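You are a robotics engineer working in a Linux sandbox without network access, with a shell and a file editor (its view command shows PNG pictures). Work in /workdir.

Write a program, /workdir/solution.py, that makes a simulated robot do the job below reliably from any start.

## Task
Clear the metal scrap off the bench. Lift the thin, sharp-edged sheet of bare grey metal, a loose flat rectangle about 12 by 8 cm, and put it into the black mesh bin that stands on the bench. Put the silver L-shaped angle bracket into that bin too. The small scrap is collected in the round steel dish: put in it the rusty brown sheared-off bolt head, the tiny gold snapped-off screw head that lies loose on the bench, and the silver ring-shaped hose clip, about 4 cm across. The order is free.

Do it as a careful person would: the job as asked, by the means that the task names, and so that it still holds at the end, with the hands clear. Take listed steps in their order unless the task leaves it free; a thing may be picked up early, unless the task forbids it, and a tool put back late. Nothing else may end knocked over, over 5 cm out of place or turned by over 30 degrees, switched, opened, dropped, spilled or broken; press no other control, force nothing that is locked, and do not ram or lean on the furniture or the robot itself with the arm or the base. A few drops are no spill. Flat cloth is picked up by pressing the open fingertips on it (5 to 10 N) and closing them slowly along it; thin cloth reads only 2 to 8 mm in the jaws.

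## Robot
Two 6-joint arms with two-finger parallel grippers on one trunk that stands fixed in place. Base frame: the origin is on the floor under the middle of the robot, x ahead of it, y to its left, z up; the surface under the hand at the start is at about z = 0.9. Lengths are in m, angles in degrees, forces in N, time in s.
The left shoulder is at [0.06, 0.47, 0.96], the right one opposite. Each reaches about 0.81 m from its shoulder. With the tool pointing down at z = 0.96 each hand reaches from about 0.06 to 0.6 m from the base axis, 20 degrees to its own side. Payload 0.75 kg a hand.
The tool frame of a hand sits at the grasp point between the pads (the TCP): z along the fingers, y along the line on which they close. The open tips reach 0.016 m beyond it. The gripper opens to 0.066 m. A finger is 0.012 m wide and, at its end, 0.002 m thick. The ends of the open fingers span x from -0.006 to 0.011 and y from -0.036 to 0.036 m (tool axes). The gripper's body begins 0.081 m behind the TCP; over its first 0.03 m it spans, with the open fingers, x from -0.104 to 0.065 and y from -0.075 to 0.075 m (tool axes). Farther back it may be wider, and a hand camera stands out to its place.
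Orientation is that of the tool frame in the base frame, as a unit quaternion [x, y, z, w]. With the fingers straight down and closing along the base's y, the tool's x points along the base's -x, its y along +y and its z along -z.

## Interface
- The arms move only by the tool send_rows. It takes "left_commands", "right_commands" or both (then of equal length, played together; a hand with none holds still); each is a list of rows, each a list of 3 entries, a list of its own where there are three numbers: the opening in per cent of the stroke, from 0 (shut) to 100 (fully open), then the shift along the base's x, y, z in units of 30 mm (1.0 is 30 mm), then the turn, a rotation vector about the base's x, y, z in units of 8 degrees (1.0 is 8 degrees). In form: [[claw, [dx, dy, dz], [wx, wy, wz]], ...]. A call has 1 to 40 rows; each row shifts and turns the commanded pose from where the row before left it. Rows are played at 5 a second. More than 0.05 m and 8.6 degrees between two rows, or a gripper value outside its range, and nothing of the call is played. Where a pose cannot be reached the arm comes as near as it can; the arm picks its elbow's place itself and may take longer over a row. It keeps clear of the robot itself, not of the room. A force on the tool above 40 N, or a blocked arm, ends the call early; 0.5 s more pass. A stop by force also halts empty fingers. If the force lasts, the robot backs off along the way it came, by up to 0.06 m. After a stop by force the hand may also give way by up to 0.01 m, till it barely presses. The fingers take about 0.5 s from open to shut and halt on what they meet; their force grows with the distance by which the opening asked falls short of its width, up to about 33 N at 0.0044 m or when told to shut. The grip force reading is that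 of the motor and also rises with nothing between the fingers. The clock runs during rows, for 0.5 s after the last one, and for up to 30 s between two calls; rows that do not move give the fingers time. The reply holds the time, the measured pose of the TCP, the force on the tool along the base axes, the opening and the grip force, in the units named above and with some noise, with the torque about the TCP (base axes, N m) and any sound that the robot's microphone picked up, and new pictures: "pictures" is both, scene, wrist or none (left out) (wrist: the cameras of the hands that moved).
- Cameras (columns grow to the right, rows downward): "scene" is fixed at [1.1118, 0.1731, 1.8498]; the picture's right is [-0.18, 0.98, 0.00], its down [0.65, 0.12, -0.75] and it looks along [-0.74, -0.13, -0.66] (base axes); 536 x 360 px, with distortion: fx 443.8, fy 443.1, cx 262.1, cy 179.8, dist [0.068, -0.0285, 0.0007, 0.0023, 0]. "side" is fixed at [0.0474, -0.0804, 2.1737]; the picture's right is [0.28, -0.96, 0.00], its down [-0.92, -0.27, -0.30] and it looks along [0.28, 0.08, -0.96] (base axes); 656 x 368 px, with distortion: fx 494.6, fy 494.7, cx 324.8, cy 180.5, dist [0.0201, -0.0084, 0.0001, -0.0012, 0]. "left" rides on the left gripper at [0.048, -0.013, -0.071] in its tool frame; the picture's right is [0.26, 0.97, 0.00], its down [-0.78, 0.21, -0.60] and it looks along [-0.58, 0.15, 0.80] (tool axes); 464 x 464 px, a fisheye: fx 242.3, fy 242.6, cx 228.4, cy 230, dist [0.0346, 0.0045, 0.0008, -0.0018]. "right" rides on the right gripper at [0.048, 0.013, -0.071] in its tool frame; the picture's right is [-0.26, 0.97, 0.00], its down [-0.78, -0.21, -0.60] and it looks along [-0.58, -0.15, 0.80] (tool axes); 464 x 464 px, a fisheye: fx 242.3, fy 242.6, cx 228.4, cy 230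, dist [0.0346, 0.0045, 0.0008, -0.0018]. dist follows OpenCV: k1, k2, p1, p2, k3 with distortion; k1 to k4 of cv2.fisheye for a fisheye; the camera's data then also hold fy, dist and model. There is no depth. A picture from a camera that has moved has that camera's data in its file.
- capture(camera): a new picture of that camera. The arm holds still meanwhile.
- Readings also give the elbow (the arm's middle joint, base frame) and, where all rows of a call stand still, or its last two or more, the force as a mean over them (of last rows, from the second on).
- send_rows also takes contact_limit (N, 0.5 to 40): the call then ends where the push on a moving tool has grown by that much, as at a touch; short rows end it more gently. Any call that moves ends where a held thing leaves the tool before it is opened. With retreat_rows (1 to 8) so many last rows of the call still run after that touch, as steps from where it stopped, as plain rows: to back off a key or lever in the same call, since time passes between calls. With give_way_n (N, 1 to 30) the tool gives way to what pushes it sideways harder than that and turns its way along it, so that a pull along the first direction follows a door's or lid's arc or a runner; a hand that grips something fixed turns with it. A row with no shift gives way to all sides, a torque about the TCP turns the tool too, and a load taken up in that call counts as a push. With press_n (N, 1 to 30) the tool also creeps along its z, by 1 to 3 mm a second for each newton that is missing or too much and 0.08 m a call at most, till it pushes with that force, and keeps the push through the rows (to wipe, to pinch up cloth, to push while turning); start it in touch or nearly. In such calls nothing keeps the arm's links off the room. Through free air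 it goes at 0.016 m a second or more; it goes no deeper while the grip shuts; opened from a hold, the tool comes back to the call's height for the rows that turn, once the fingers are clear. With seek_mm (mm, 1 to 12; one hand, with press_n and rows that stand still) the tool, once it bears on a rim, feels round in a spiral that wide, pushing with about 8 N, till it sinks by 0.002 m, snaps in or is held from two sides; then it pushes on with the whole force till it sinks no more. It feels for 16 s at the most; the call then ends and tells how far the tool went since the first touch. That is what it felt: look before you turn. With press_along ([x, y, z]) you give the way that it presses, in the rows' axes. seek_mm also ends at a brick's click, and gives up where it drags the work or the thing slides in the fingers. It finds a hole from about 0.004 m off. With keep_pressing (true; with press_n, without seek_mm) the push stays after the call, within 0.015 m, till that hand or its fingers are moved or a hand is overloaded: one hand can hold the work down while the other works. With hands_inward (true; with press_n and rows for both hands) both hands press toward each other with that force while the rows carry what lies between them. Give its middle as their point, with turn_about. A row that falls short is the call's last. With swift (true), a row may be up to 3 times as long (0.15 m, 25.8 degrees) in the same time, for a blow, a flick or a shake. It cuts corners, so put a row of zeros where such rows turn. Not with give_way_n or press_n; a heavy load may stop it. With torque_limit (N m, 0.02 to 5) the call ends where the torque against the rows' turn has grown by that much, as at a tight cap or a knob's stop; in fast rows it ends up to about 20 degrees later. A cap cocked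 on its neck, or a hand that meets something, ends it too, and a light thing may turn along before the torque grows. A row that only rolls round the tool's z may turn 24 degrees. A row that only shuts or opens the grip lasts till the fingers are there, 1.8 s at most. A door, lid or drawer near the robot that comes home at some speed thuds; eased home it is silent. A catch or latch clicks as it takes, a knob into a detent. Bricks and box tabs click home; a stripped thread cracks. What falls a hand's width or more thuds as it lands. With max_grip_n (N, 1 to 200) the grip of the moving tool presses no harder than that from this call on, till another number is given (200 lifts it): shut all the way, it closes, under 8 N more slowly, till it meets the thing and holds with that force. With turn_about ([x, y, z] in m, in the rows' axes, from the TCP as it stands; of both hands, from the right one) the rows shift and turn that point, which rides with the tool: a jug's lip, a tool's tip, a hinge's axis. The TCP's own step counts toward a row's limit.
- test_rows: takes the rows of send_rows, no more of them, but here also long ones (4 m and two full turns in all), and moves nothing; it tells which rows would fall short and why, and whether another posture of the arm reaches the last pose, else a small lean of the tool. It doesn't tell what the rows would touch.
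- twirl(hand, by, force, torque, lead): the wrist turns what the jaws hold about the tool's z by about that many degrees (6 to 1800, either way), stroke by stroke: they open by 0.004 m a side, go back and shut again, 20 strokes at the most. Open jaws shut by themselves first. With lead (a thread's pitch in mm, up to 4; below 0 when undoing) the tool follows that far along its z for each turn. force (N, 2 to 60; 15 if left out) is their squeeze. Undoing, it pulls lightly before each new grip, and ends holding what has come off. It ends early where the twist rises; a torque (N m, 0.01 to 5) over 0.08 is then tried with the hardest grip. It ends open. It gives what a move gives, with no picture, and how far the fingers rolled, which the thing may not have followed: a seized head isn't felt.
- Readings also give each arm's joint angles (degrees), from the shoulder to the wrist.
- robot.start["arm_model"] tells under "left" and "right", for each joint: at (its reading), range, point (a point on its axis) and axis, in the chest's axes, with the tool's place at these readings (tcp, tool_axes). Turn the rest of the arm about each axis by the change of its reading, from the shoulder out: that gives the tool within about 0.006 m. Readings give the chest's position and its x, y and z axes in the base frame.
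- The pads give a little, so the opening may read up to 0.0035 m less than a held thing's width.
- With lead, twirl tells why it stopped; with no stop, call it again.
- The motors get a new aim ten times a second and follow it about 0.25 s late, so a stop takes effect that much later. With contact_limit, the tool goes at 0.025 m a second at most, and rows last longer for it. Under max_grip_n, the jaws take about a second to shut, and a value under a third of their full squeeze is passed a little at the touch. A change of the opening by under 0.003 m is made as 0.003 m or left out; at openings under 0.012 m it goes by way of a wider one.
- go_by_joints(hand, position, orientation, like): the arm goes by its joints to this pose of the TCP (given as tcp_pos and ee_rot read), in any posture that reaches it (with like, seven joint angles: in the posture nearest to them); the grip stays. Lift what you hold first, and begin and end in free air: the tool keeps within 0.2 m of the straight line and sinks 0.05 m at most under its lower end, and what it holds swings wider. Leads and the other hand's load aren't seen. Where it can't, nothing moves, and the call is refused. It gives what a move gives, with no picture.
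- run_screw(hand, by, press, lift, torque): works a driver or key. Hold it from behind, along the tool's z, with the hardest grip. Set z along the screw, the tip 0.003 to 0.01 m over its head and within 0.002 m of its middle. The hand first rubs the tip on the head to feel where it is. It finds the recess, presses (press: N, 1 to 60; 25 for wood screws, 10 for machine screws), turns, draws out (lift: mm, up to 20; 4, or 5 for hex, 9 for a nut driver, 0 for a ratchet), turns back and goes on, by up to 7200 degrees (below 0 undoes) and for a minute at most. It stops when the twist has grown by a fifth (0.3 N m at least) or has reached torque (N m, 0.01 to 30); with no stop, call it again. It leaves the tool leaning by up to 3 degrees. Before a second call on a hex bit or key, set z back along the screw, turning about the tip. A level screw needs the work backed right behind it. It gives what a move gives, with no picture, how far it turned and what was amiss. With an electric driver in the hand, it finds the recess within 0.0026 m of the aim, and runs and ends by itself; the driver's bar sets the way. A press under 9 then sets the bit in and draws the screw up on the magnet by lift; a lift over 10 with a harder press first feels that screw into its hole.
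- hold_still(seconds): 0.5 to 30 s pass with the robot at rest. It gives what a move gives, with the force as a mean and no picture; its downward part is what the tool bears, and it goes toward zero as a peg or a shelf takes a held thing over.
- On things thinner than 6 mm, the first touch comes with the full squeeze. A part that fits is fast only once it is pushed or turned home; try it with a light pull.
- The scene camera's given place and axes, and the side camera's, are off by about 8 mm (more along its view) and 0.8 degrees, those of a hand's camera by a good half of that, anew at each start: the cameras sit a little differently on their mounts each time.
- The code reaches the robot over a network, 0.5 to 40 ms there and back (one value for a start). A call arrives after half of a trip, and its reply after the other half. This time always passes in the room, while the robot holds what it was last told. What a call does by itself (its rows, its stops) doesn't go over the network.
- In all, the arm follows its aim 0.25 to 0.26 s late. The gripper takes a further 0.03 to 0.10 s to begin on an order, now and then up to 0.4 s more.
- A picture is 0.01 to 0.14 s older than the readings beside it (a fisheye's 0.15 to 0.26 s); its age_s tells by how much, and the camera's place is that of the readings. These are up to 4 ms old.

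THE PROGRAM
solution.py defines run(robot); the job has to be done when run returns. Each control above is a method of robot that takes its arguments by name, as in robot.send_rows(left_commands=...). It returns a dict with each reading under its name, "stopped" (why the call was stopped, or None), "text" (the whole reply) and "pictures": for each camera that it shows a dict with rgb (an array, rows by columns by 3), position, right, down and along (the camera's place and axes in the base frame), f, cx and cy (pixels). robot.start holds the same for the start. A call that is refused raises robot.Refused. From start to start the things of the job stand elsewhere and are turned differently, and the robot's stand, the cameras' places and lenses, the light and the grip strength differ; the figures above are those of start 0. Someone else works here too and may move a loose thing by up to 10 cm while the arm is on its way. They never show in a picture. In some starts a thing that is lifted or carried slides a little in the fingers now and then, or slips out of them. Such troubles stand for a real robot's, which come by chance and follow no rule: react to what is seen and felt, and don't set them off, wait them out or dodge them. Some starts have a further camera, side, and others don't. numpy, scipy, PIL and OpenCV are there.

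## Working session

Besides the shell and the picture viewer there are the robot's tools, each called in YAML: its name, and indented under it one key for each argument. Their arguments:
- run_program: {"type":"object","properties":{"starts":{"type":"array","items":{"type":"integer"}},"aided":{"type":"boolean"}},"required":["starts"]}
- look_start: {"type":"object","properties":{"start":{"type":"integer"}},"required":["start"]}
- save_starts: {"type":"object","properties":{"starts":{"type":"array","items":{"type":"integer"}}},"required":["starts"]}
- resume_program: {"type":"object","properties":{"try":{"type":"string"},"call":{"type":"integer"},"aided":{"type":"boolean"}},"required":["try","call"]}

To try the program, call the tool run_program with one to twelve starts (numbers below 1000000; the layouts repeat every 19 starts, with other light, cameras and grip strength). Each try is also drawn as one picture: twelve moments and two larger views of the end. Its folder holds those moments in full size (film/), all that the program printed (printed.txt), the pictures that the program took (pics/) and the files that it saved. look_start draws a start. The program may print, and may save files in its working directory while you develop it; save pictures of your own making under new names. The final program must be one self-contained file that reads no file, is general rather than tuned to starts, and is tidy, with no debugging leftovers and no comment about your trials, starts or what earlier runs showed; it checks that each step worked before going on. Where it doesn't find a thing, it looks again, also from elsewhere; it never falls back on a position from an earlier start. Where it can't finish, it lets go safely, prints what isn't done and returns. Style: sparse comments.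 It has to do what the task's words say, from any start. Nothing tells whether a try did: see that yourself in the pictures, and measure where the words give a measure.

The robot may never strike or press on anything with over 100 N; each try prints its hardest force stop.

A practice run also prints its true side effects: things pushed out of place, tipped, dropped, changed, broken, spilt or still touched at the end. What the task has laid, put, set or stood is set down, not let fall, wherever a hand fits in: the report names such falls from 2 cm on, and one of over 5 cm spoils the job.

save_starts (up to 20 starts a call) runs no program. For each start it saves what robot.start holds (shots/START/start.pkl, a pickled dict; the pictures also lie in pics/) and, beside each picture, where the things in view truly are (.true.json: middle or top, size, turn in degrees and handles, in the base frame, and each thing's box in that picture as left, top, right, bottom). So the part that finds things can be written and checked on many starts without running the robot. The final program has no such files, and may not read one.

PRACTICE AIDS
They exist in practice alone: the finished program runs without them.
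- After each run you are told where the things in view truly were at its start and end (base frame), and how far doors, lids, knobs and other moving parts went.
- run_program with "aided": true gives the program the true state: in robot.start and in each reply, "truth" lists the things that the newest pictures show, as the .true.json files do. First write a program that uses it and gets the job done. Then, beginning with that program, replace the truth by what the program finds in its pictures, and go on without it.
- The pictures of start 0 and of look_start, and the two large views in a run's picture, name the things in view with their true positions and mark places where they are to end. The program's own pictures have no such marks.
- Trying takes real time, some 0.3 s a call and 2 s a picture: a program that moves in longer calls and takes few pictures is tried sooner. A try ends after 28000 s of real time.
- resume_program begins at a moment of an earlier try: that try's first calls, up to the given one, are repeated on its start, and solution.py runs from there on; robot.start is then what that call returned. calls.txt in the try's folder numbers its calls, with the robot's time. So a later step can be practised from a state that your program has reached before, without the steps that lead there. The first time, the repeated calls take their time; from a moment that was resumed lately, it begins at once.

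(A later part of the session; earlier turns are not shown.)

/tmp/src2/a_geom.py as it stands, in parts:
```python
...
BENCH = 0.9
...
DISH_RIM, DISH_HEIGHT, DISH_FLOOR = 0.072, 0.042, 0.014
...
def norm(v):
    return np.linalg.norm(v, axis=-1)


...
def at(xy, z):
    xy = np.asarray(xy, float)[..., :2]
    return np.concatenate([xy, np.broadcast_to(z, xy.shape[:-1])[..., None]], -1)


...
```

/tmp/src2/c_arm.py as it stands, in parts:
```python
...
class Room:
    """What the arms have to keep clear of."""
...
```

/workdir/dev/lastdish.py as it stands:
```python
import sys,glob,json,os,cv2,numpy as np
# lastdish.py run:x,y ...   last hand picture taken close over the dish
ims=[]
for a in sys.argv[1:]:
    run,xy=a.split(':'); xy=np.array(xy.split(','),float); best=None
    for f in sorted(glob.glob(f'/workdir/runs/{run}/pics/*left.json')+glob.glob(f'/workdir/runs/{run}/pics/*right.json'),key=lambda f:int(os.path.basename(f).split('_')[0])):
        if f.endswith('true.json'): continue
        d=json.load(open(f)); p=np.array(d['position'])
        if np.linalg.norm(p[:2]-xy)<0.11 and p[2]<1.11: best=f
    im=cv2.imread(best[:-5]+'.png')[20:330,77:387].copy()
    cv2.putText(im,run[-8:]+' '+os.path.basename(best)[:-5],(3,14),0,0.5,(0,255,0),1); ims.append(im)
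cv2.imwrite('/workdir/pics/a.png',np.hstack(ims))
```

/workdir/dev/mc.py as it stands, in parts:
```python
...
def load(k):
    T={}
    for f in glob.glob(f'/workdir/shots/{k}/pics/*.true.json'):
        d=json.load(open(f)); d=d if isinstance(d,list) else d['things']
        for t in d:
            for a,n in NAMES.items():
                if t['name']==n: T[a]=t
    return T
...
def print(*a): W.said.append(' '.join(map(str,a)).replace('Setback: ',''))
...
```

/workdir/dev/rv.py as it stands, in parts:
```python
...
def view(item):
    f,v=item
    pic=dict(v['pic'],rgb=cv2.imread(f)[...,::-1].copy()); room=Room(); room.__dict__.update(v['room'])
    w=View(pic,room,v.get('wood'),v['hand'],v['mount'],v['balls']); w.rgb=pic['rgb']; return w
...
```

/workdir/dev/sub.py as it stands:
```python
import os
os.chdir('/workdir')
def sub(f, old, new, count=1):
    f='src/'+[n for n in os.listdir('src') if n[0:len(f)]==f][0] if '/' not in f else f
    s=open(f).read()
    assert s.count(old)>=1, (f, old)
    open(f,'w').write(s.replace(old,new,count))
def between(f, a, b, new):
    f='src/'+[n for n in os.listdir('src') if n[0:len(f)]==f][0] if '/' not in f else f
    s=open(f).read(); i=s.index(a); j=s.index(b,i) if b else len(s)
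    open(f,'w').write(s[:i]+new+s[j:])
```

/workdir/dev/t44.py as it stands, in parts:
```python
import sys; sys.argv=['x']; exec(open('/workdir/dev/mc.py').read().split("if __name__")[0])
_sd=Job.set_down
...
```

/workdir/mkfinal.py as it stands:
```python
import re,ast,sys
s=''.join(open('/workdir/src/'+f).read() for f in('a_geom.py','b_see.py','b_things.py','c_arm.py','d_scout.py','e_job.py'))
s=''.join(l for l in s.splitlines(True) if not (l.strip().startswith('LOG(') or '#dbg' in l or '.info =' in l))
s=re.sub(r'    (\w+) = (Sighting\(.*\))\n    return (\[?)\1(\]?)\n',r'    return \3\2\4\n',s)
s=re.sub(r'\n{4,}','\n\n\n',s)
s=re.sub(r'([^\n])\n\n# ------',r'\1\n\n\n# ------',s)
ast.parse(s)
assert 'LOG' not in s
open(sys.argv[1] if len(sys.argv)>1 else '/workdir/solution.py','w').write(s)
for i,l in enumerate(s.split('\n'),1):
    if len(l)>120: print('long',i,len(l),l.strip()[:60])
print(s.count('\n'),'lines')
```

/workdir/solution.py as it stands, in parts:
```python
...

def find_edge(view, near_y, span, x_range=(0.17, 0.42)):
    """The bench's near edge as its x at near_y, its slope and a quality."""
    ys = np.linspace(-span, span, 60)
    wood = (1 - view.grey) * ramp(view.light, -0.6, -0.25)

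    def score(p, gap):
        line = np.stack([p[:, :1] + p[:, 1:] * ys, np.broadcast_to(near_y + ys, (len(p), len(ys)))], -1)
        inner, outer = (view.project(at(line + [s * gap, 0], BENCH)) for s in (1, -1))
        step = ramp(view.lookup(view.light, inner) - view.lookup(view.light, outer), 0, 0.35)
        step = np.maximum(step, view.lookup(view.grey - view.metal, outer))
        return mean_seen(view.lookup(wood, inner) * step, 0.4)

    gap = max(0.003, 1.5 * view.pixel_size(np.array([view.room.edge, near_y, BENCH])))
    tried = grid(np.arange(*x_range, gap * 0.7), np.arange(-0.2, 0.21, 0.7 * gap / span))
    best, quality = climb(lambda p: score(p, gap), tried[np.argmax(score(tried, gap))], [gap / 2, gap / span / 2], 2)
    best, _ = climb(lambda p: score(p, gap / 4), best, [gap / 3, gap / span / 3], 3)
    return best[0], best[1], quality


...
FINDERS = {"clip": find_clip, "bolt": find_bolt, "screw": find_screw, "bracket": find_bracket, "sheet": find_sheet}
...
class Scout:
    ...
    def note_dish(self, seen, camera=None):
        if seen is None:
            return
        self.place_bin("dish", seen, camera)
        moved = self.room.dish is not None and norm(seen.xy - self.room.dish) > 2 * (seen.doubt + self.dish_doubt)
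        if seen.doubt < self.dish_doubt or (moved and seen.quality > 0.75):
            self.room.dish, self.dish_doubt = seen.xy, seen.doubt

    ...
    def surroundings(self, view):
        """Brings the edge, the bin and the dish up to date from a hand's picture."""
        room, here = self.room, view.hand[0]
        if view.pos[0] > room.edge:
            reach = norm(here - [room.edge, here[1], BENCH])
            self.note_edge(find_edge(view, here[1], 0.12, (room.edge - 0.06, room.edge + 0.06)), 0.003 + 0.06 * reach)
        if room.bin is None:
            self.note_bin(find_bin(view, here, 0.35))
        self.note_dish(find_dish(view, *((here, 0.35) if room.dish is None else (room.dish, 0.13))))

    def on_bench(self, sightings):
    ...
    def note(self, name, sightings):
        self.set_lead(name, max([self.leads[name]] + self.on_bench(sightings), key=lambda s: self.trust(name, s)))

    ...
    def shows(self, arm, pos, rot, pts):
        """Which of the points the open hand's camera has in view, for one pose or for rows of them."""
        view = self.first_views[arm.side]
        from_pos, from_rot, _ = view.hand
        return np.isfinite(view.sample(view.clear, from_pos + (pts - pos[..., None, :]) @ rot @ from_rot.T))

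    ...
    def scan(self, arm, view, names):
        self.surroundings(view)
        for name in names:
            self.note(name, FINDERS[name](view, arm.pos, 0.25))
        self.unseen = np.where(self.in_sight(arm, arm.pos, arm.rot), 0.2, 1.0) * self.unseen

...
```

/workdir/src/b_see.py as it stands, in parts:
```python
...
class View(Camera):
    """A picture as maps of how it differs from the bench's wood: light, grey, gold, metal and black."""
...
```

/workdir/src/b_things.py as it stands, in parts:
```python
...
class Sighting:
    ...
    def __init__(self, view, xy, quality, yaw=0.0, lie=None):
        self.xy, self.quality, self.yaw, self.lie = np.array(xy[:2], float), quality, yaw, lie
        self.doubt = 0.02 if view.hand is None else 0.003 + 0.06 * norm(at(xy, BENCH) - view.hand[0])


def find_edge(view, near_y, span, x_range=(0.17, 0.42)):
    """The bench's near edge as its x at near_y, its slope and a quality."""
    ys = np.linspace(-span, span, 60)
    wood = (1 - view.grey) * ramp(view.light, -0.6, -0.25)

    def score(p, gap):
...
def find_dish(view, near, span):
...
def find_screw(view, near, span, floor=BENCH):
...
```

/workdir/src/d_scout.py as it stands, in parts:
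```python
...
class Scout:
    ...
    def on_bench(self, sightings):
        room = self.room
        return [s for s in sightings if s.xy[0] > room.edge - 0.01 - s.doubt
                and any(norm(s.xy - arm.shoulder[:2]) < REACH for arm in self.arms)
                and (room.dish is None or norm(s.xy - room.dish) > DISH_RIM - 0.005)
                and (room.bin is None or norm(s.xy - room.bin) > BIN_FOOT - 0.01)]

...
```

View /workdir/pics/a.png

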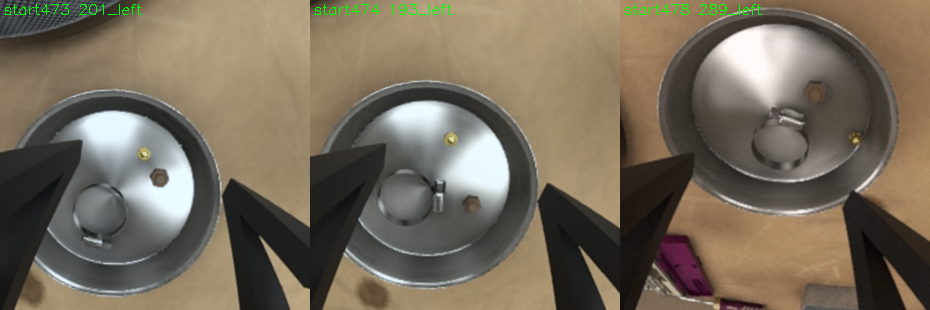

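View /workdir/runs/029_start478/film.png

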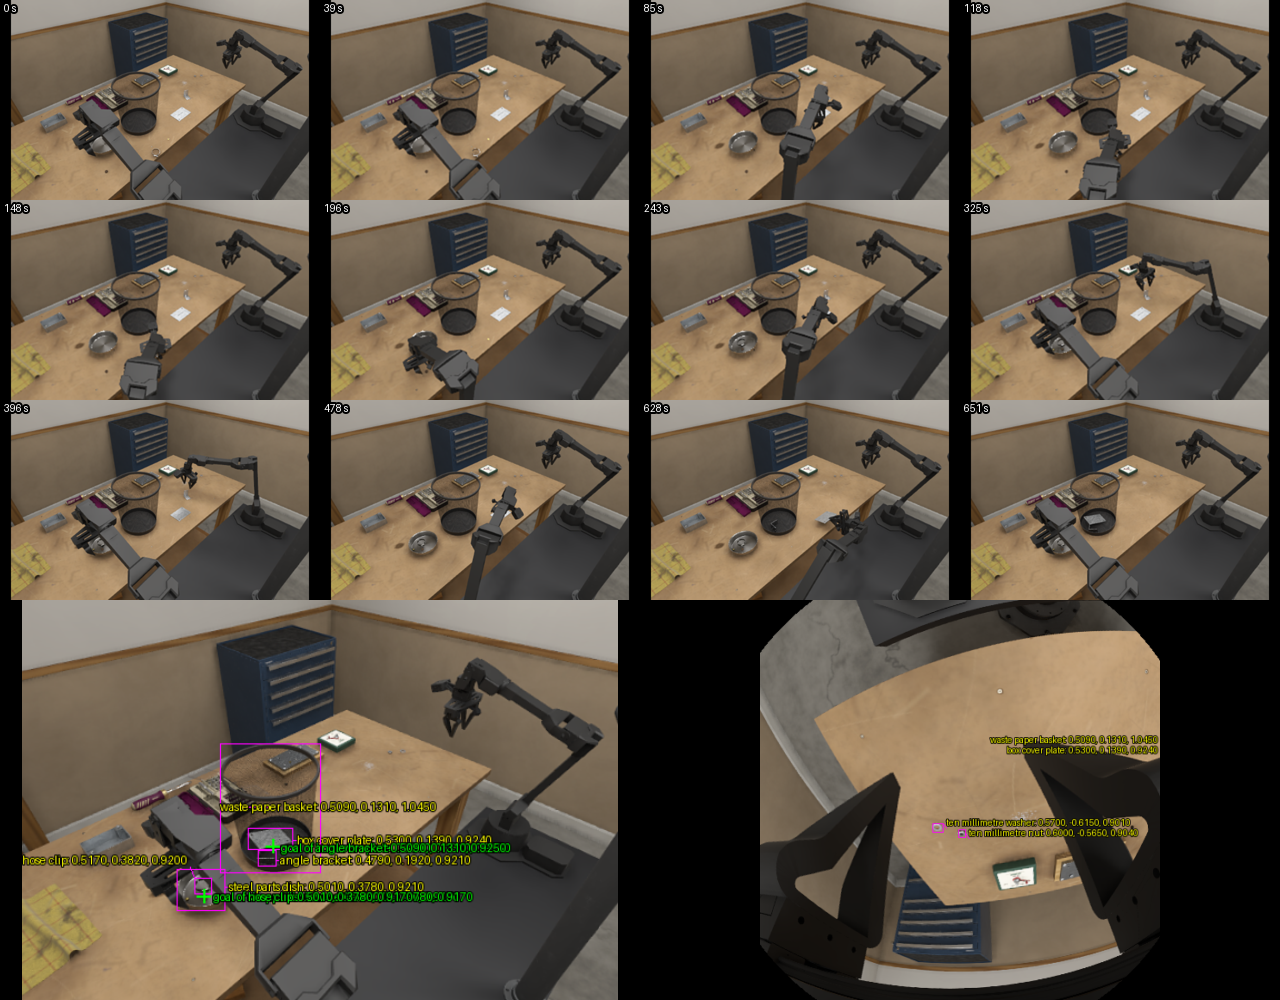

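```bash
cd /workdir; python - <<'EOF'
import glob,json,os
for f in sorted(glob.glob('runs/029_start478/pics/*.json'),key=lambda f:int(os.path.basename(f).split('_')[0])):
    k=int(os.path.basename(f).split('_')[0])
    if 150<=k<=300: print(os.path.basename(f)[:-5],[round(x,2) for x in json.load(open(f))['position']],end='; ')
EOF
echo; sed -n '168,200p' runs/029_start478/calls.txt | cut -c1-130
```

```text
153_left [0.31, 0.46, 0.98]; 161_left [0.43, 0.42, 1.06]; 183_left [0.43, 0.42, 1.08]; 187_left [0.31, 0.12, 1.08]; 189_left [0.31, 0.12, 1.08]; 190_scene [-0.18, 0.65, 1.76]; 194_left [0.31, 0.12, 1.04]; 197_left [0.31, 0.12, 1.02]; 209_left [0.31, 0.12, 1.0]; 218_left [0.46, 0.32, 1.06]; 238_left [0.49, 0.36, 1.14]; 241_left [0.46, 0.39, 1.15]; 245_left [0.5, 0.36, 1.13]; 248_left [0.46, 0.39, 1.15]; 251_left [0.5, 0.36, 1.13]; 256_right [0.39, -0.19, 1.14]; 259_right [0.2, 0.02, 1.11]; 263_left [0.39, 0.53, 1.15]; 268_right [0.38, -0.51, 1.14]; 272_left [0.2, 0.21, 1.12]; 276_right [0.4, -0.23, 1.14]; 281_left [0.48, 0.56, 1.15]; 285_right [0.36, -0.56, 1.15]; 289_left [0.42, 0.39, 1.06]; 294_right [0.45, -0.34, 1.08]; 296_right [0.45, -0.34, 1.08]; 297_scene [-0.18, 0.65, 1.76]; 
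168 248.2 s capture
169 249.4 s send_rows
170 250.4 s hold_still
171 250.4 s capture
172 251.4 s send_rows
173 252.3 s send_rows
174 253.2 s send_rows
175 254.2 s send_rows
176 255.1 s send_rows
177 256.0 s send_rows
178 256.9 s send_rows
179 257.9 s send_rows
180 258.8 s send_rows
181 259.8 s hold_still
182 259.8 s capture
183 264.0 s send_rows
184 265.1 s send_rows
185 267.2 s send_rows
186 268.3 s send_rows
187 277.4 s send_rows
188 278.1 s send_rows
189 279.1 s hold_still
190 279.2 s capture
191 280.2 s send_rows
192 281.7 s send_rows
193 282.6 s send_rows
194 283.6 s send_rows
195 284.5 s send_rows
196 285.4 s send_rows
197 286.3 s send_rows
198 287.3 s send_rows
199 288.2 s send_rows
200 289.1 s send_rows
```

```bash
cd /workdir; python - <<'EOF'
import cv2,numpy as np
ks=['218_left','238_left','241_left','245_left','248_left','251_left']
ims=[]
for k in ks:
    im=cv2.imread(f'runs/029_start478/pics/{k}.png'); cv2.putText(im,k,(3,14),0,0.5,(0,255,0),1); ims.append(im)
cv2.imwrite('pics/a.png',np.vstack([np.hstack(ims[:3]),np.hstack(ims[3:])]))
EOF
sed -n '205,245p' runs/029_start478/calls.txt | tr '\n' ';'
```

```text
205 295.5 s send_rows;206 297.0 s send_rows;207 298.9 s send_rows;208 299.9 s hold_still;209 299.9 s capture;210 303.6 s send_rows;211 304.6 s hold_still;212 304.6 s capture;213 308.1 s send_rows;214 309.1 s hold_still;215 309.2 s capture;216 313.0 s send_rows;217 314.0 s hold_still;218 314.0 s capture;219 317.6 s send_rows;220 318.6 s hold_still;221 318.7 s capture;222 322.1 s send_rows;223 325.4 s send_rows;224 326.5 s hold_still;225 326.5 s capture;226 331.0 s send_rows;227 332.0 s hold_still;228 332.0 s capture;229 338.1 s send_rows;230 340.8 s send_rows;231 341.8 s hold_still;232 341.8 s capture;233 345.4 s send_rows;234 347.3 s send_rows;235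 348.3 s hold_still;236 348.4 s capture;237 351.0 s send_rows;238 354.1 s send_rows;239 355.1 s hold_still;240 355.2 s capture;241 359.0 s send_rows;242 362.3 s send_rows;243 363.4 s hold_still;244 363.4 s capture;245 367.3 s send_rows;
```

View /workdir/pics/a.png

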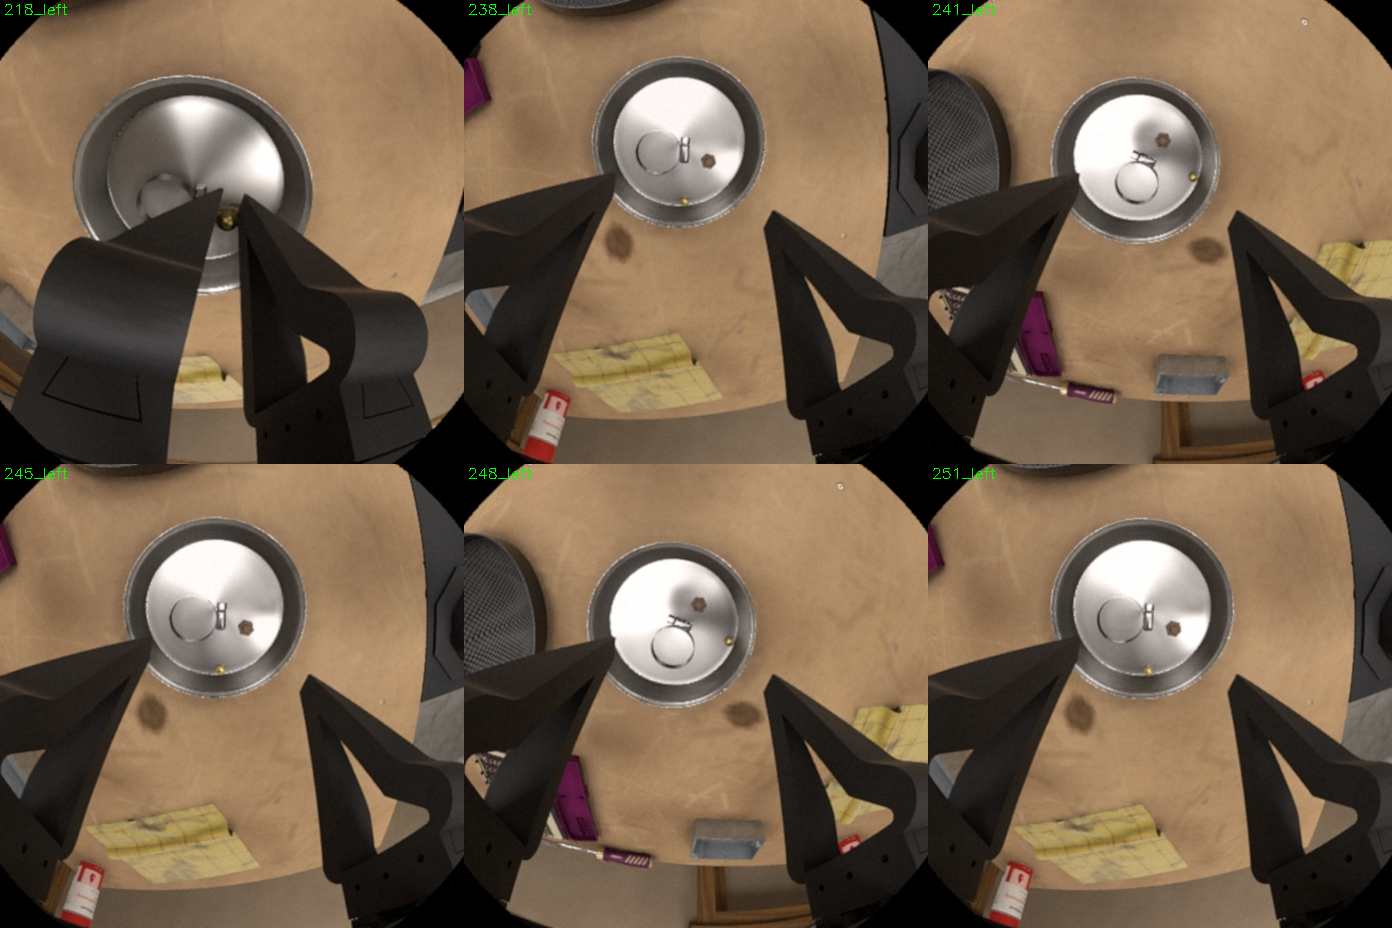

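```bash
cd /workdir; python - <<'EOF'
import sys; sys.path.insert(0,'/workdir/dev')
from sub import *
sub('b_t','''        self.doubt = 0.02 if view.hand is None else 0.003 + 0.06 * norm(at(xy, BENCH) - view.hand[0])
''','''        self.doubt = 0.02 if view.hand is None else 0.003 + 0.06 * norm(at(xy, BENCH) - view.hand[0])
        self.eye = view.pos

    def in_dish_at(self, dish):
        """Whether it lies within that dish's rim or was seen through its mouth."""
        at_rim = self.xy + (self.eye[:2] - self.xy) * DISH_HEIGHT / (self.eye[2] - BENCH)
        return norm(self.xy - dish) < DISH_RIM - 0.005 or norm(at_rim - dish) < DISH_RIM - 0.013
''')
sub('d','''(room.dish is None or norm(s.xy - room.dish) > DISH_RIM - 0.005)''','''(room.dish is None or not s.in_dish_at(room.dish))''')
EOF
cat > dev/t45.py <<'EOF'
import sys; sys.path.insert(0,'/workdir/dev')
from rv import *
np.seterr(invalid='ignore')
room=Room(); room.edge=0.25; room.bin=np.array([0.508,0.127])
for k in ['238','241','245','248','251','263','281']:
    f=f'/workdir/runs/029_start478/pics/{k}_left'
    pic=json.load(open(f+'.json')); pic['rgb']=cv2.imread(f+'.png')[...,::-1].copy()
    v=View(pic,room); d=find_dish(v,np.array([0.5,0.377]),0.1)
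    for s in find_screw(v,np.array([0.5,0.377]),0.12):
        for dish in (d.xy,np.array([0.495,0.375])):
            r=s.xy+(s.eye[:2]-s.xy)*DISH_HEIGHT/(s.eye[2]-BENCH)
            print(k,dish.round(3),s.xy.round(3),round(s.quality,2),'bench r',norm(s.xy-dish).round(3),'rim r',norm(r-dish).round(3),s.in_dish_at(dish))
EOF
python dev/t45.py
```

```text
238 [0.501 0.387] [0.513 0.449] 0.77 bench r 0.063 rim r 0.048 True
238 [0.495 0.375] [0.513 0.449] 0.77 bench r 0.076 rim r 0.061 False
241 [0.503 0.385] [0.516 0.444] 0.54 bench r 0.061 rim r 0.051 True
241 [0.495 0.375] [0.516 0.444] 0.54 bench r 0.072 rim r 0.062 False
245 [0.501 0.387] [0.512 0.449] 0.86 bench r 0.063 rim r 0.047 True
245 [0.495 0.375] [0.512 0.449] 0.86 bench r 0.076 rim r 0.06 False
248 [0.503 0.385] [0.516 0.444] 0.51 bench r 0.061 rim r 0.051 True
248 [0.495 0.375] [0.516 0.444] 0.51 bench r 0.072 rim r 0.062 False
251 [0.501 0.387] [0.513 0.449] 0.76 bench r 0.063 rim r 0.047 True
251 [0.495 0.375] [0.513 0.449] 0.76 bench r 0.076 rim r 0.06 False
263 [0.495 0.386] [0.513 0.433] 1.0 bench r 0.051 rim r 0.063 True
263 [0.495 0.375] [0.513 0.433] 1.0 bench r 0.061 rim r 0.074 TrueTraceback (most recent call last):
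  File "/workdir/dev/t45.py", line 10, in <module>
    for dish in (d.xy,np.array([0.495,0.375])):
                 ^^^^
AttributeError: 'NoneType' object has no attribute 'xy'
```

```bash
cd /workdir; python - <<'EOF'
import sys; sys.path.insert(0,'/workdir/dev')
from sub import *
between('b_t','        self.eye = view.pos\n','\n\ndef find_edge','')
sub('d','''(room.dish is None or not s.in_dish_at(room.dish))''','''(room.dish is None or norm(s.xy - room.dish) > DISH_RIM - 0.005)''')
sub('d','''        """Brings the edge, the bin and the dish up to date from a hand's picture."""''','''        """Brings the edge, the bin and the dish up to date from a hand's picture; gives the dish if it shows."""''')
sub('d','''        self.note_dish(find_dish(view, *((here, 0.35) if room.dish is None else (room.dish, 0.13))))
''','''        dish = find_dish(view, *((here, 0.35) if room.dish is None else (room.dish, 0.13)))
        self.note_dish(dish)
        return dish
''')
sub('d','''        self.surroundings(view)
        for name in names:
            self.note(name, FINDERS[name](view, arm.pos, 0.25))
''','''        dish = self.surroundings(view)
        for name in names:
            found = FINDERS[name](view, arm.pos, 0.25)
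            self.note(name, [s for s in found if dish is None or norm(s.xy - dish.xy) > DISH_RIM])
''')
EOF
python mkfinal.py; diff dev/final_a.txt solution.py; md5sum solution.py; cp solution.py dev/final_b.txt
```

```text
1667 lines
990c990
<         """Brings the edge, the bin and the dish up to date from a hand's picture."""
---
>         """Brings the edge, the bin and the dish up to date from a hand's picture; gives the dish if it shows."""
997c997,999
<         self.note_dish(find_dish(view, *((here, 0.35) if room.dish is None else (room.dish, 0.13))))
---
>         dish = find_dish(view, *((here, 0.35) if room.dish is None else (room.dish, 0.13)))
>         self.note_dish(dish)
>         return dish
1051c1053
<         self.surroundings(view)
---
>         dish = self.surroundings(view)
1053c1055,1056
<             self.note(name, FINDERS[name](view, arm.pos, 0.25))
---
>             found = FINDERS[name](view, arm.pos, 0.25)
>             self.note(name, [s for s in found if dish is None or norm(s.xy - dish.xy) > DISH_RIM])
4f07d17b81add9624c2556f1f2c387ff  solution.py
```

run_program:
  starts: [481,482,484,485,486,487,489,490,491,492,493,494]

```text
start 481: the program ran to its end; ended at 522 s after 409 calls; force stops 0; side effects: none; picture: runs/030_start481/film.png
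truly, at the start (base frame, m): box cover plate middle [0.38, -0.32, 0.901], turned -90.0 degrees; waste paper basket middle [0.53, -0.1, 1.045], turned -90.0 degrees; angle bracket middle [0.451, -0.339, 0.925], turned -162.0 degrees; sheared bolt head middle [0.382, 0.31, 0.905], turned 115.0 degrees; steel parts dish middle [0.499, 0.243, 0.921], turned -166.0 degrees; snapped screw head middle [0.261, -0.039, 0.904], turned 114.0 degrees; hose clip middle [0.37, 0.224, 0.906], turned -1.0 degrees
truly, at the end (base frame, m): box cover plate middle [0.556, -0.12, 0.905], turned -138.0 degrees; waste paper basket middle [0.531, -0.1, 1.045], turned -90.0 degrees; angle bracket middle [0.51, -0.031, 0.929], turned 89.0 degrees; sheared bolt head middle [0.473, 0.268, 0.919], turned 94.0 degrees; steel parts dish middle [0.499, 0.245, 0.921], turned -166.0 degrees; snapped screw head middle [0.468, 0.219, 0.918], turned 135.0 degrees; hose clip middle [0.528, 0.25, 0.92], turned 113.0 degrees
truly, parts that move: clear bit cover turns from 0 (shut) to 200 (open) degrees: 200 at the start, 200 to 200 on the way, 200 at the end; gauge spindle turns from 0 (shut) to 122 (open) degrees: 0 at the start, 0 to 0 on the way, 0 at the end; purple case lid turns from 0 (shut) to 191 (open) degrees: 190.6 at the start, 190.6 to 190.6 on the way, 190.6 at the end
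Setback: the jaws missed the bolt.
All the scrap is cleared.

start 482: the program ran to its end; ended at 467 s after 345 calls; force stops 0; side effects: none; picture: runs/030_start482/film.png
truly, at the start (base frame, m): box cover plate middle [0.38, -0.12, 0.901], turned -90.0 degrees; waste paper basket middle [0.539, 0.08, 1.045], turned 86.0 degrees; angle bracket middle [0.478, -0.267, 0.925], turned 53.0 degrees; sheared bolt head middle [0.328, 0.363, 0.905], turned -74.0 degrees; steel parts dish middle [0.486, 0.419, 0.921], turned 78.0 degrees; snapped screw head middle [0.257, 0.205, 0.904], turned 16.0 degrees; hose clip middle [0.341, 0.175, 0.906], turned -48.0 degrees; ten millimetre washer middle [0.57, -0.615, 0.901], turned -65.0 degrees; ten millimetre nut middle [0.6, -0.565, 0.904], turned -90.0 degrees
truly, at the end (base frame, m): box cover plate middle [0.543, 0.095, 0.905], turned -161.0 degrees; waste paper basket middle [0.537, 0.081, 1.045], turned 86.0 degrees; angle bracket middle [0.467, 0.066, 0.921], turned 92.0 degrees; steel parts dish middle [0.485, 0.418, 0.921], turned 80.0 degrees; hose clip middle [0.509, 0.414, 0.92], turned 111.0 degrees; ten millimetre washer middle [0.57, -0.615, 0.901], turned -65.0 degrees; ten millimetre nut middle [0.6, -0.565, 0.904], turned -90.0 degrees
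truly, parts that move: clear bit cover turns from 0 (shut) to 200 (open) degrees: 200 at the start, 200 to 200 on the way, 200 at the end; gauge spindle turns from 0 (shut) to 122 (open) degrees: 0 at the start, 0 to 0 on the way, 0 at the end; red peak hand turns from 0 (shut) to 124 (open) degrees: 0 at the start, 0 to 0 on the way, 0 at the end; purple case lid turns from 0 (shut) to 191 (open) degrees: 190.6 at the start, 190.6 to 190.6 on the way, 190.6 at the end
All the scrap is cleared.

start 484: the program ran to its end; ended at 525 s after 413 calls; force stops 0; side effects: none; picture: runs/030_start484/film.png
truly, at the start (base frame, m): box cover plate middle [0.38, -0.42, 0.901], turned -90.0 degrees; waste paper basket middle [0.532, -0.16, 1.045], turned 82.0 degrees; angle bracket middle [0.406, -0.555, 0.925], turned 7.0 degrees; sheared bolt head middle [0.289, 0.234, 0.905], turned 71.0 degrees; steel parts dish middle [0.475, 0.134, 0.921], turned 87.0 degrees; snapped screw head middle [0.29, -0.191, 0.904], turned -30.0 degrees; hose clip middle [0.342, 0.077, 0.906], turned 50.0 degrees
truly, at the end (base frame, m): box cover plate middle [0.534, -0.131, 0.907], turned -148.0 degrees; waste paper basket middle [0.533, -0.16, 1.045], turned 83.0 degrees; angle bracket middle [0.592, -0.117, 0.929], turned 158.0 degrees; sheared bolt head middle [0.45, 0.15, 0.919], turned 83.0 degrees; steel parts dish middle [0.476, 0.132, 0.921], turned 88.0 degrees; snapped screw head middle [0.452, 0.115, 0.918], turned -62.0 degrees; hose clip middle [0.498, 0.127, 0.92], turned 66.0 degrees
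truly, parts that move: purple case lid turns from 0 (shut) to 191 (open) degrees: 190.6 at the start, 190.6 to 190.6 on the way, 190.6 at the end; clear bit cover turns from 0 (shut) to 200 (open) degrees: 200 at the start, 200 to 200 on the way, 200 at the end; shaft clip slides from 0 (shut) to 2 (open) mm: -0 at the start, -0 to -0 on the way, -0 at the end
Setback: the clip is no longer under the hand.
Setback: the left arm did not get there (stopped in row 8 (left hand): the held thing left the tool; the commanded pose is now the measured one).
All the scrap is cleared.

start 485: the program ran to its end; ended at 406 s after 308 calls; force stops 0; side effects: none; picture: runs/030_start485/film.png
truly, at the start (base frame, m): box cover plate middle [0.38, -0.12, 0.901], turned -90.0 degrees; waste paper basket middle [0.511, 0.094, 1.045], turned 93.0 degrees; angle bracket middle [0.496, -0.237, 0.925], turned -6.0 degrees; sheared bolt head middle [0.32, 0.368, 0.905], turned -12.0 degrees; steel parts dish middle [0.492, 0.338, 0.921], turned -163.0 degrees; snapped screw head middle [0.354, 0.178, 0.904], turned 77.0 degrees; hose clip middle [0.279, 0.28, 0.906], turned 117.0 degrees; ten millimetre washer middle [0.57, -0.615, 0.901], turned -65.0 degrees; ten millimetre nut middle [0.6, -0.565, 0.904], turned -90.0 degrees
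truly, at the end (base frame, m): box cover plate middle [0.496, 0.066, 0.905], turned -98.0 degrees; waste paper basket middle [0.509, 0.092, 1.045], turned 93.0 degrees; angle bracket middle [0.549, 0.147, 0.929], turned 94.0 degrees; sheared bolt head middle [0.462, 0.333, 0.919], turned -26.0 degrees; steel parts dish middle [0.493, 0.336, 0.921], turned -165.0 degrees; snapped screw head middle [0.486, 0.299, 0.918], turned -21.0 degrees; hose clip middle [0.51, 0.354, 0.92], turned 146.0 degrees; ten millimetre washer middle [0.57, -0.615, 0.901], turned -65.0 degrees; ten millimetre nut middle [0.6, -0.565, 0.904], turned -90.0 degrees
truly, parts that move: clear bit cover turns from 0 (shut) to 200 (open) degrees: 200 at the start, 200 to 200 on the way, 200 at the end; purple case lid turns from 0 (shut) to 191 (open) degrees: 190.6 at the start, 190.6 to 190.6 on the way, 190.6 at the end; gauge spindle turns from 0 (shut) to 122 (open) degrees: 0 at the start, 0 to 0 on the way, 0 at the end; red peak hand turns from 0 (shut) to 124 (open) degrees: 0 at the start, 0 to 0 on the way, 0 at the end
All the scrap is cleared.

start 486: the program ran to its end; ended at 461 s after 355 calls; force stops 0; side effects: none; picture: runs/030_start486/film.png
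truly, at the start (base frame, m): box cover plate middle [0.38, -0.12, 0.901], turned -90.0 degrees; waste paper basket middle [0.511, 0.131, 1.045], turned -80.0 degrees; angle bracket middle [0.473, -0.271, 0.925], turned 48.0 degrees; sheared bolt head middle [0.304, 0.375, 0.905], turned -46.0 degrees; steel parts dish middle [0.498, 0.458, 0.921], turned 103.0 degrees; snapped screw head middle [0.34, 0.358, 0.904], turned -8.0 degrees; hose clip middle [0.271, 0.23, 0.906], turned 110.0 degrees; ten millimetre washer middle [0.57, -0.615, 0.901], turned -65.0 degrees; ten millimetre nut middle [0.6, -0.565, 0.904], turned -90.0 degrees
truly, at the end (base frame, m): box cover plate middle [0.51, 0.1, 0.905], turned -80.0 degrees; waste paper basket middle [0.512, 0.13, 1.045], turned -80.0 degrees; angle bracket middle [0.495, 0.19, 0.929], turned 82.0 degrees; sheared bolt head middle [0.47, 0.476, 0.919], turned -37.0 degrees; steel parts dish middle [0.497, 0.456, 0.921], turned 105.0 degrees; hose clip middle [0.519, 0.455, 0.92], turned 111.0 degrees; ten millimetre washer middle [0.57, -0.615, 0.901], turned -65.0 degrees; ten millimetre nut middle [0.6, -0.565, 0.904], turned -90.0 degrees
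truly, parts that move: clear bit cover turns from 0 (shut) to 200 (open) degrees: 200 at the start, 200 to 200 on the way, 200 at the end; purple case lid turns from 0 (shut) to 191 (open) degrees: 190.6 at the start, 190.6 to 190.6 on the way, 190.6 at the end; gauge spindle turns from 0 (shut) to 122 (open) degrees: 0 at the start, 0 to 0 on the way, 0 at the end; red peak hand turns from 0 (shut) to 124 (open) degrees: 0 at the start, 0 to 0 on the way, 0 at the end
All the scrap is cleared.

start 487: the program ran to its end; ended at 409 s after 322 calls; force stops 0; side effects: none; picture: runs/030_start487/film.png
truly, at the start (base frame, m): box cover plate middle [0.38, -0.42, 0.901], turned -90.0 degrees; waste paper basket middle [0.53, -0.2, 1.045], turned -90.0 degrees; angle bracket middle [0.405, -0.581, 0.925], turned -41.0 degrees; sheared bolt head middle [0.291, 0.13, 0.905], turned -148.0 degrees; steel parts dish middle [0.455, 0.194, 0.921], turned -39.0 degrees; snapped screw head middle [0.253, 0.014, 0.904], turned -107.0 degrees; hose clip middle [0.443, 0.02, 0.906], turned -58.0 degrees
truly, at the end (base frame, m): box cover plate middle [0.546, -0.228, 0.905], turned -172.0 degrees; waste paper basket middle [0.533, -0.2, 1.045], turned -90.0 degrees; angle bracket middle [0.537, -0.135, 0.906], turned 79.0 degrees; sheared bolt head middle [0.433, 0.216, 0.919], turned -150.0 degrees; steel parts dish middle [0.455, 0.196, 0.921], turned -40.0 degrees; snapped screw head middle [0.429, 0.173, 0.918], turned -92.0 degrees; hose clip middle [0.486, 0.198, 0.92], turned 112.0 degrees
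truly, parts that move: purple case lid turns from 0 (shut) to 191 (open) degrees: 190.6 at the start, 190.6 to 190.6 on the way, 190.6 at the end; clear bit cover turns from 0 (shut) to 200 (open) degrees: 200 at the start, 200 to 200 on the way, 200 at the end
All the scrap is cleared.

start 489: the program ran to its end; ended at 465 s after 355 calls; force stops 0; side effects: none; picture: runs/030_start489/film.png
truly, at the start (base frame, m): box cover plate middle [0.38, -0.32, 0.901], turned -90.0 degrees; waste paper basket middle [0.545, -0.125, 1.045], turned -179.0 degrees; angle bracket middle [0.446, -0.418, 0.925], turned 153.0 degrees; sheared bolt head middle [0.425, 0.326, 0.905], turned -122.0 degrees; steel parts dish middle [0.498, 0.153, 0.921], turned 77.0 degrees; snapped screw head middle [0.362, 0.005, 0.904], turned -59.0 degrees; hose clip middle [0.325, 0.103, 0.906], turned 11.0 degrees
truly, at the end (base frame, m): box cover plate middle [0.523, -0.088, 0.908], turned -144.0 degrees; waste paper basket middle [0.547, -0.121, 1.045], turned -179.0 degrees; angle bracket middle [0.559, -0.099, 0.929], turned -172.0 degrees; sheared bolt head middle [0.47, 0.175, 0.919], turned -150.0 degrees; steel parts dish middle [0.496, 0.154, 0.921], turned 76.0 degrees; snapped screw head middle [0.467, 0.134, 0.918], turned -7.0 degrees; hose clip middle [0.522, 0.156, 0.92], turned 72.0 degrees
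truly, parts that move: clear bit cover turns from 0 (shut) to 200 (open) degrees: 200 at the start, 200 to 200 on the way, 200 at the end; purple case lid turns from 0 (shut) to 191 (open) degrees: 190.6 at the start, 190.6 to 190.6 on the way, 190.6 at the end; gauge spindle turns from 0 (shut) to 122 (open) degrees: 0 at the start, 0 to 0 on the way, 0 at the end; red peak hand turns from 0 (shut) to 124 (open) degrees: 0 at the start, 0 to 0 on the way, 0 at the end
Setback: the left arm did not get there (stopped in row 2 (left hand): the held thing left the tool; the commanded pose is now the measured one).
All the scrap is cleared.

start 490: the program ran to its end; ended at 401 s after 317 calls; force stops 0; side effects: none; picture: runs/030_start490/film.png
truly, at the start (base frame, m): box cover plate middle [0.38, -0.37, 0.901], turned -90.0 degrees; waste paper basket middle [0.533, -0.165, 1.045], turned 86.0 degrees; angle bracket middle [0.469, -0.482, 0.925], turned 89.0 degrees; sheared bolt head middle [0.451, 0.074, 0.905], turned 1.0 degrees; steel parts dish middle [0.477, 0.216, 0.921], turned 11.0 degrees; snapped screw head middle [0.373, 0.014, 0.904], turned -56.0 degrees; hose clip middle [0.281, -0.046, 0.906], turned 100.0 degrees
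truly, at the end (base frame, m): box cover plate middle [0.545, -0.19, 0.905], turned 129.0 degrees; waste paper basket middle [0.532, -0.168, 1.045], turned 86.0 degrees; angle bracket middle [0.597, -0.137, 0.929], turned 118.0 degrees; sheared bolt head middle [0.453, 0.236, 0.919], turned -35.0 degrees; steel parts dish middle [0.476, 0.216, 0.921], turned 11.0 degrees; snapped screw head middle [0.45, 0.2, 0.918], turned -73.0 degrees; hose clip middle [0.501, 0.215, 0.92], turned 103.0 degrees
truly, parts that move: purple case lid turns from 0 (shut) to 191 (open) degrees: 190.6 at the start, 190.6 to 190.6 on the way, 190.6 at the end; clear bit cover turns from 0 (shut) to 200 (open) degrees: 200 at the start, 200 to 200 on the way, 200 at the end; gauge spindle turns from 0 (shut) to 122 (open) degrees: 0 at the start, 0 to 0 on the way, 0 at the end; red peak hand turns from 0 (shut) to 124 (open) degrees: 0 at the start, 0 to 0 on the way, 0 at the end
All the scrap is cleared.

start 491: the program ran to its end; ended at 478 s after 366 calls; force stops 0; side effects: none; picture: runs/030_start491/film.png
truly, at the start (base frame, m): box cover plate middle [0.43, -0.42, 0.901], turned -90.0 degrees; waste paper basket middle [0.606, -0.248, 1.045], turned 0.0 degrees; angle bracket middle [0.438, -0.559, 0.925], turned 104.0 degrees; sheared bolt head middle [0.408, 0.26, 0.905], turned -40.0 degrees; steel parts dish middle [0.536, 0.184, 0.921], turned -82.0 degrees; snapped screw head middle [0.372, -0.049, 0.904], turned 111.0 degrees; hose clip middle [0.443, 0.015, 0.906], turned -10.0 degrees
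truly, at the end (base frame, m): box cover plate middle [0.63, -0.265, 0.907], turned 154.0 degrees; waste paper basket middle [0.606, -0.248, 1.045], turned 0.0 degrees; angle bracket middle [0.611, -0.197, 0.929], turned -128.0 degrees; sheared bolt head middle [0.513, 0.207, 0.919], turned -30.0 degrees; steel parts dish middle [0.536, 0.184, 0.921], turned -81.0 degrees; snapped screw head middle [0.505, 0.163, 0.918], turned -170.0 degrees; hose clip middle [0.566, 0.186, 0.92], turned 63.0 degrees
truly, parts that move: clear bit cover turns from 0 (shut) to 200 (open) degrees: 200 at the start, 200 to 200 on the way, 200 at the end; purple case lid turns from 0 (shut) to 191 (open) degrees: 190.6 at the start, 190.6 to 190.6 on the way, 190.6 at the end
All the scrap is cleared.

start 492: the program ran to its end; ended at 498 s after 369 calls; force stops 0; side effects: none; picture: runs/030_start492/film.png
truly, at the start (base frame, m): box cover plate middle [0.43, -0.17, 0.901], turned -90.0 degrees; waste paper basket middle [0.566, 0.1, 1.045], turned 89.0 degrees; angle bracket middle [0.523, -0.325, 0.925], turned 54.0 degrees; sheared bolt head middle [0.511, 0.445, 0.905], turned 27.0 degrees; steel parts dish middle [0.541, 0.333, 0.921], turned 83.0 degrees; snapped screw head middle [0.375, 0.129, 0.904], turned 90.0 degrees; hose clip middle [0.337, 0.217, 0.906], turned 60.0 degrees
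truly, at the end (base frame, m): box cover plate middle [0.553, 0.091, 0.926], turned -51.0 degrees; waste paper basket middle [0.571, 0.097, 1.045], turned 89.0 degrees; angle bracket middle [0.555, 0.021, 0.906], turned 165.0 degrees; sheared bolt head middle [0.504, 0.327, 0.919], turned 161.0 degrees; steel parts dish middle [0.535, 0.334, 0.921], turned 80.0 degrees; hose clip middle [0.553, 0.346, 0.92], turned 123.0 degrees
truly, parts that move: clear bit cover turns from 0 (shut) to 200 (open) degrees: 200 at the start, 200 to 200 on the way, 200 at the end; purple case lid turns from 0 (shut) to 191 (open) degrees: 190.6 at the start, 190.6 to 190.6 on the way, 190.6 at the end; gauge spindle turns from 0 (shut) to 122 (open) degrees: 0 at the start, 0 to 0 on the way, 0 at the end; red peak hand turns from 0 (shut) to 124 (open) degrees: 0 at the start, 0 to 0 on the way, 0 at the end
All the scrap is cleared.

start 493: the program ran to its end; ended at 482 s after 363 calls; force stops 0; side effects: none; picture: runs/030_start493/film.png
truly, at the start (base frame, m): box cover plate middle [0.38, -0.12, 0.901], turned -90.0 degrees; waste paper basket middle [0.53, 0.1, 1.045], turned -90.0 degrees; angle bracket middle [0.459, -0.278, 0.925], turned 56.0 degrees; sheared bolt head middle [0.255, 0.357, 0.905], turned -8.0 degrees; steel parts dish middle [0.5, 0.37, 0.921], turned -90.0 degrees; snapped screw head middle [0.257, 0.148, 0.904], turned 48.0 degrees; hose clip middle [0.38, 0.365, 0.906], turned -136.0 degrees; ten millimetre washer middle [0.57, -0.615, 0.901], turned -65.0 degrees; ten millimetre nut middle [0.6, -0.565, 0.904], turned -90.0 degrees
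truly, at the end (base frame, m): box cover plate middle [0.554, 0.095, 0.905], turned 89.0 degrees; waste paper basket middle [0.53, 0.101, 1.045], turned -90.0 degrees; angle bracket middle [0.5, 0.191, 0.921], turned 64.0 degrees; steel parts dish middle [0.501, 0.37, 0.921], turned -90.0 degrees; hose clip middle [0.514, 0.371, 0.92], turned -124.0 degrees; ten millimetre washer middle [0.57, -0.615, 0.901], turned -65.0 degrees; ten millimetre nut middle [0.6, -0.565, 0.904], turned -90.0 degrees
truly, parts that move: clear bit cover turns from 0 (shut) to 200 (open) degrees: 200 at the start, 200 to 200 on the way, 200 at the end; purple case lid turns from 0 (shut) to 191 (open) degrees: 190.6 at the start, 190.6 to 190.6 on the way, 190.6 at the end; gauge spindle turns from 0 (shut) to 122 (open) degrees: 0 at the start, 0 to 0 on the way, 0 at the end; red peak hand turns from 0 (shut) to 124 (open) degrees: 0 at the start, 0 to 0 on the way, 0 at the end
Setback: the screw is no longer under the hand.
All the scrap is cleared.

start 494: the program ran to its end; ended at 517 s after 386 calls; force stops 0; side effects: none; picture: runs/030_start494/film.png
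truly, at the start (base frame, m): box cover plate middle [0.38, -0.42, 0.901], turned -90.0 degrees; waste paper basket middle [0.517, -0.136, 1.045], turned 179.0 degrees; angle bracket middle [0.465, -0.41, 0.925], turned -13.0 degrees; sheared bolt head middle [0.343, 0.09, 0.905], turned -147.0 degrees; steel parts dish middle [0.484, 0.115, 0.921], turned 11.0 degrees; snapped screw head middle [0.26, -0.064, 0.904], turned 51.0 degrees; hose clip middle [0.283, 0.036, 0.906], turned 137.0 degrees
truly, at the end (base frame, m): box cover plate middle [0.489, -0.112, 0.905], turned -41.0 degrees; waste paper basket middle [0.514, -0.135, 1.045], turned 180.0 degrees; angle bracket middle [0.551, -0.189, 0.906], turned -57.0 degrees; sheared bolt head middle [0.456, 0.13, 0.919], turned -17.0 degrees; steel parts dish middle [0.485, 0.114, 0.921], turned 12.0 degrees; snapped screw head middle [0.457, 0.084, 0.918], turned 137.0 degrees; hose clip middle [0.513, 0.113, 0.92], turned 85.0 degrees
truly, parts that move: clear bit cover turns from 0 (shut) to 200 (open) degrees: 200 at the start, 200 to 200 on the way, 200 at the end; purple case lid turns from 0 (shut) to 191 (open) degrees: 190.6 at the start, 190.6 to 190.6 on the way, 190.6 at the end
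Setback: the jaws missed the bolt.
Setback: the bolt is not where it was seen.
All the scrap is cleared.
```

```bash
cd /workdir; python dev/lastdish.py 030_start482:0.485,0.418 030_start486:0.497,0.456 030_start492:0.535,0.334 030_start493:0.501,0.37; ls runs/030_start493/film; python - <<'EOF'
import cv2,glob,numpy as np
f=sorted(glob.glob('/workdir/runs/030_start493/film/*.png'))
im=cv2.imread('/workdir/runs/030_start493/film.png')[600:,:640]
cv2.imwrite('/workdir/pics/b.png',cv2.resize(im[120:330,130:400],None,fx=3,fy=3,interpolation=cv2.INTER_CUBIC))
# end offsets from the container's middle (sheet, bracket from bin; bolt, screw, clip from dish)
E={481:((.531,-.1),(.556,-.12),(.51,-.031),(.499,.245),(.473,.268),(.468,.219),(.528,.25)),
482:((.537,.081),(.543,.095),(.467,.066),(.485,.418),None,None,(.509,.414)),
484:((.533,-.16),(.534,-.131),(.592,-.117),(.476,.132),(.45,.15),(.452,.115),(.498,.127)),
485:((.509,.092),(.496,.066),(.549,.147),(.493,.336),(.462,.333),(.486,.299),(.51,.354)),
486:((.512,.13),(.51,.1),(.495,.19),(.497,.456),(.47,.476),None,(.519,.455)),
487:((.533,-.2),(.546,-.228),(.537,-.135),(.455,.196),(.433,.216),(.429,.173),(.486,.198)),
489:((.547,-.121),(.523,-.088),(.559,-.099),(.496,.154),(.47,.175),(.467,.134),(.522,.156)),
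490:((.532,-.168),(.545,-.19),(.597,-.137),(.476,.216),(.453,.236),(.45,.2),(.501,.215)),
491:((.606,-.248),(.63,-.265),(.611,-.197),(.536,.184),(.513,.207),(.505,.163),(.566,.186)),
492:((.571,.097),(.553,.091),(.555,.021),(.535,.334),(.504,.327),None,(.553,.346)),
493:((.53,.101),(.554,.095),(.5,.191),(.501,.37),None,None,(.514,.371)),
494:((.514,-.135),(.489,-.112),(.551,-.189),(.485,.114),(.456,.13),(.457,.084),(.513,.113))}
d=lambda a,b:None if a is None else round(float(np.hypot(a[0]-b[0],a[1]-b[1])),3)
for k,(b,s,br,di,*p) in E.items(): print(k,'bin',d(s,b),d(br,b),'dish',[d(x,di) for x in p])
EOF
```

```text
00_0s.png
01_27s.png
02_60s.png
03_82s.png
04_119s.png
05_143s.png
06_187s.png
07_234s.png
08_318s.png
09_364s.png
10_461s.png
11_482s.png
481 bin 0.032 0.072 dish [0.035, 0.04, 0.029]
482 bin 0.015 0.072 dish [None, None, 0.024]
484 bin 0.029 0.073 dish [0.032, 0.029, 0.023]
485 bin 0.029 0.068 dish [0.031, 0.038, 0.025]
486 bin 0.03 0.062 dish [0.034, None, 0.022]
487 bin 0.031 0.065 dish [0.03, 0.035, 0.031]
489 bin 0.041 0.025 dish [0.033, 0.035, 0.026]
490 bin 0.026 0.072 dish [0.03, 0.031, 0.025]
491 bin 0.029 0.051 dish [0.033, 0.037, 0.03]
492 bin 0.019 0.078 dish [0.032, None, 0.022]
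493 bin 0.025 0.095 dish [None, None, 0.013]
494 bin 0.034 0.065 dish [0.033, 0.041, 0.028]
```

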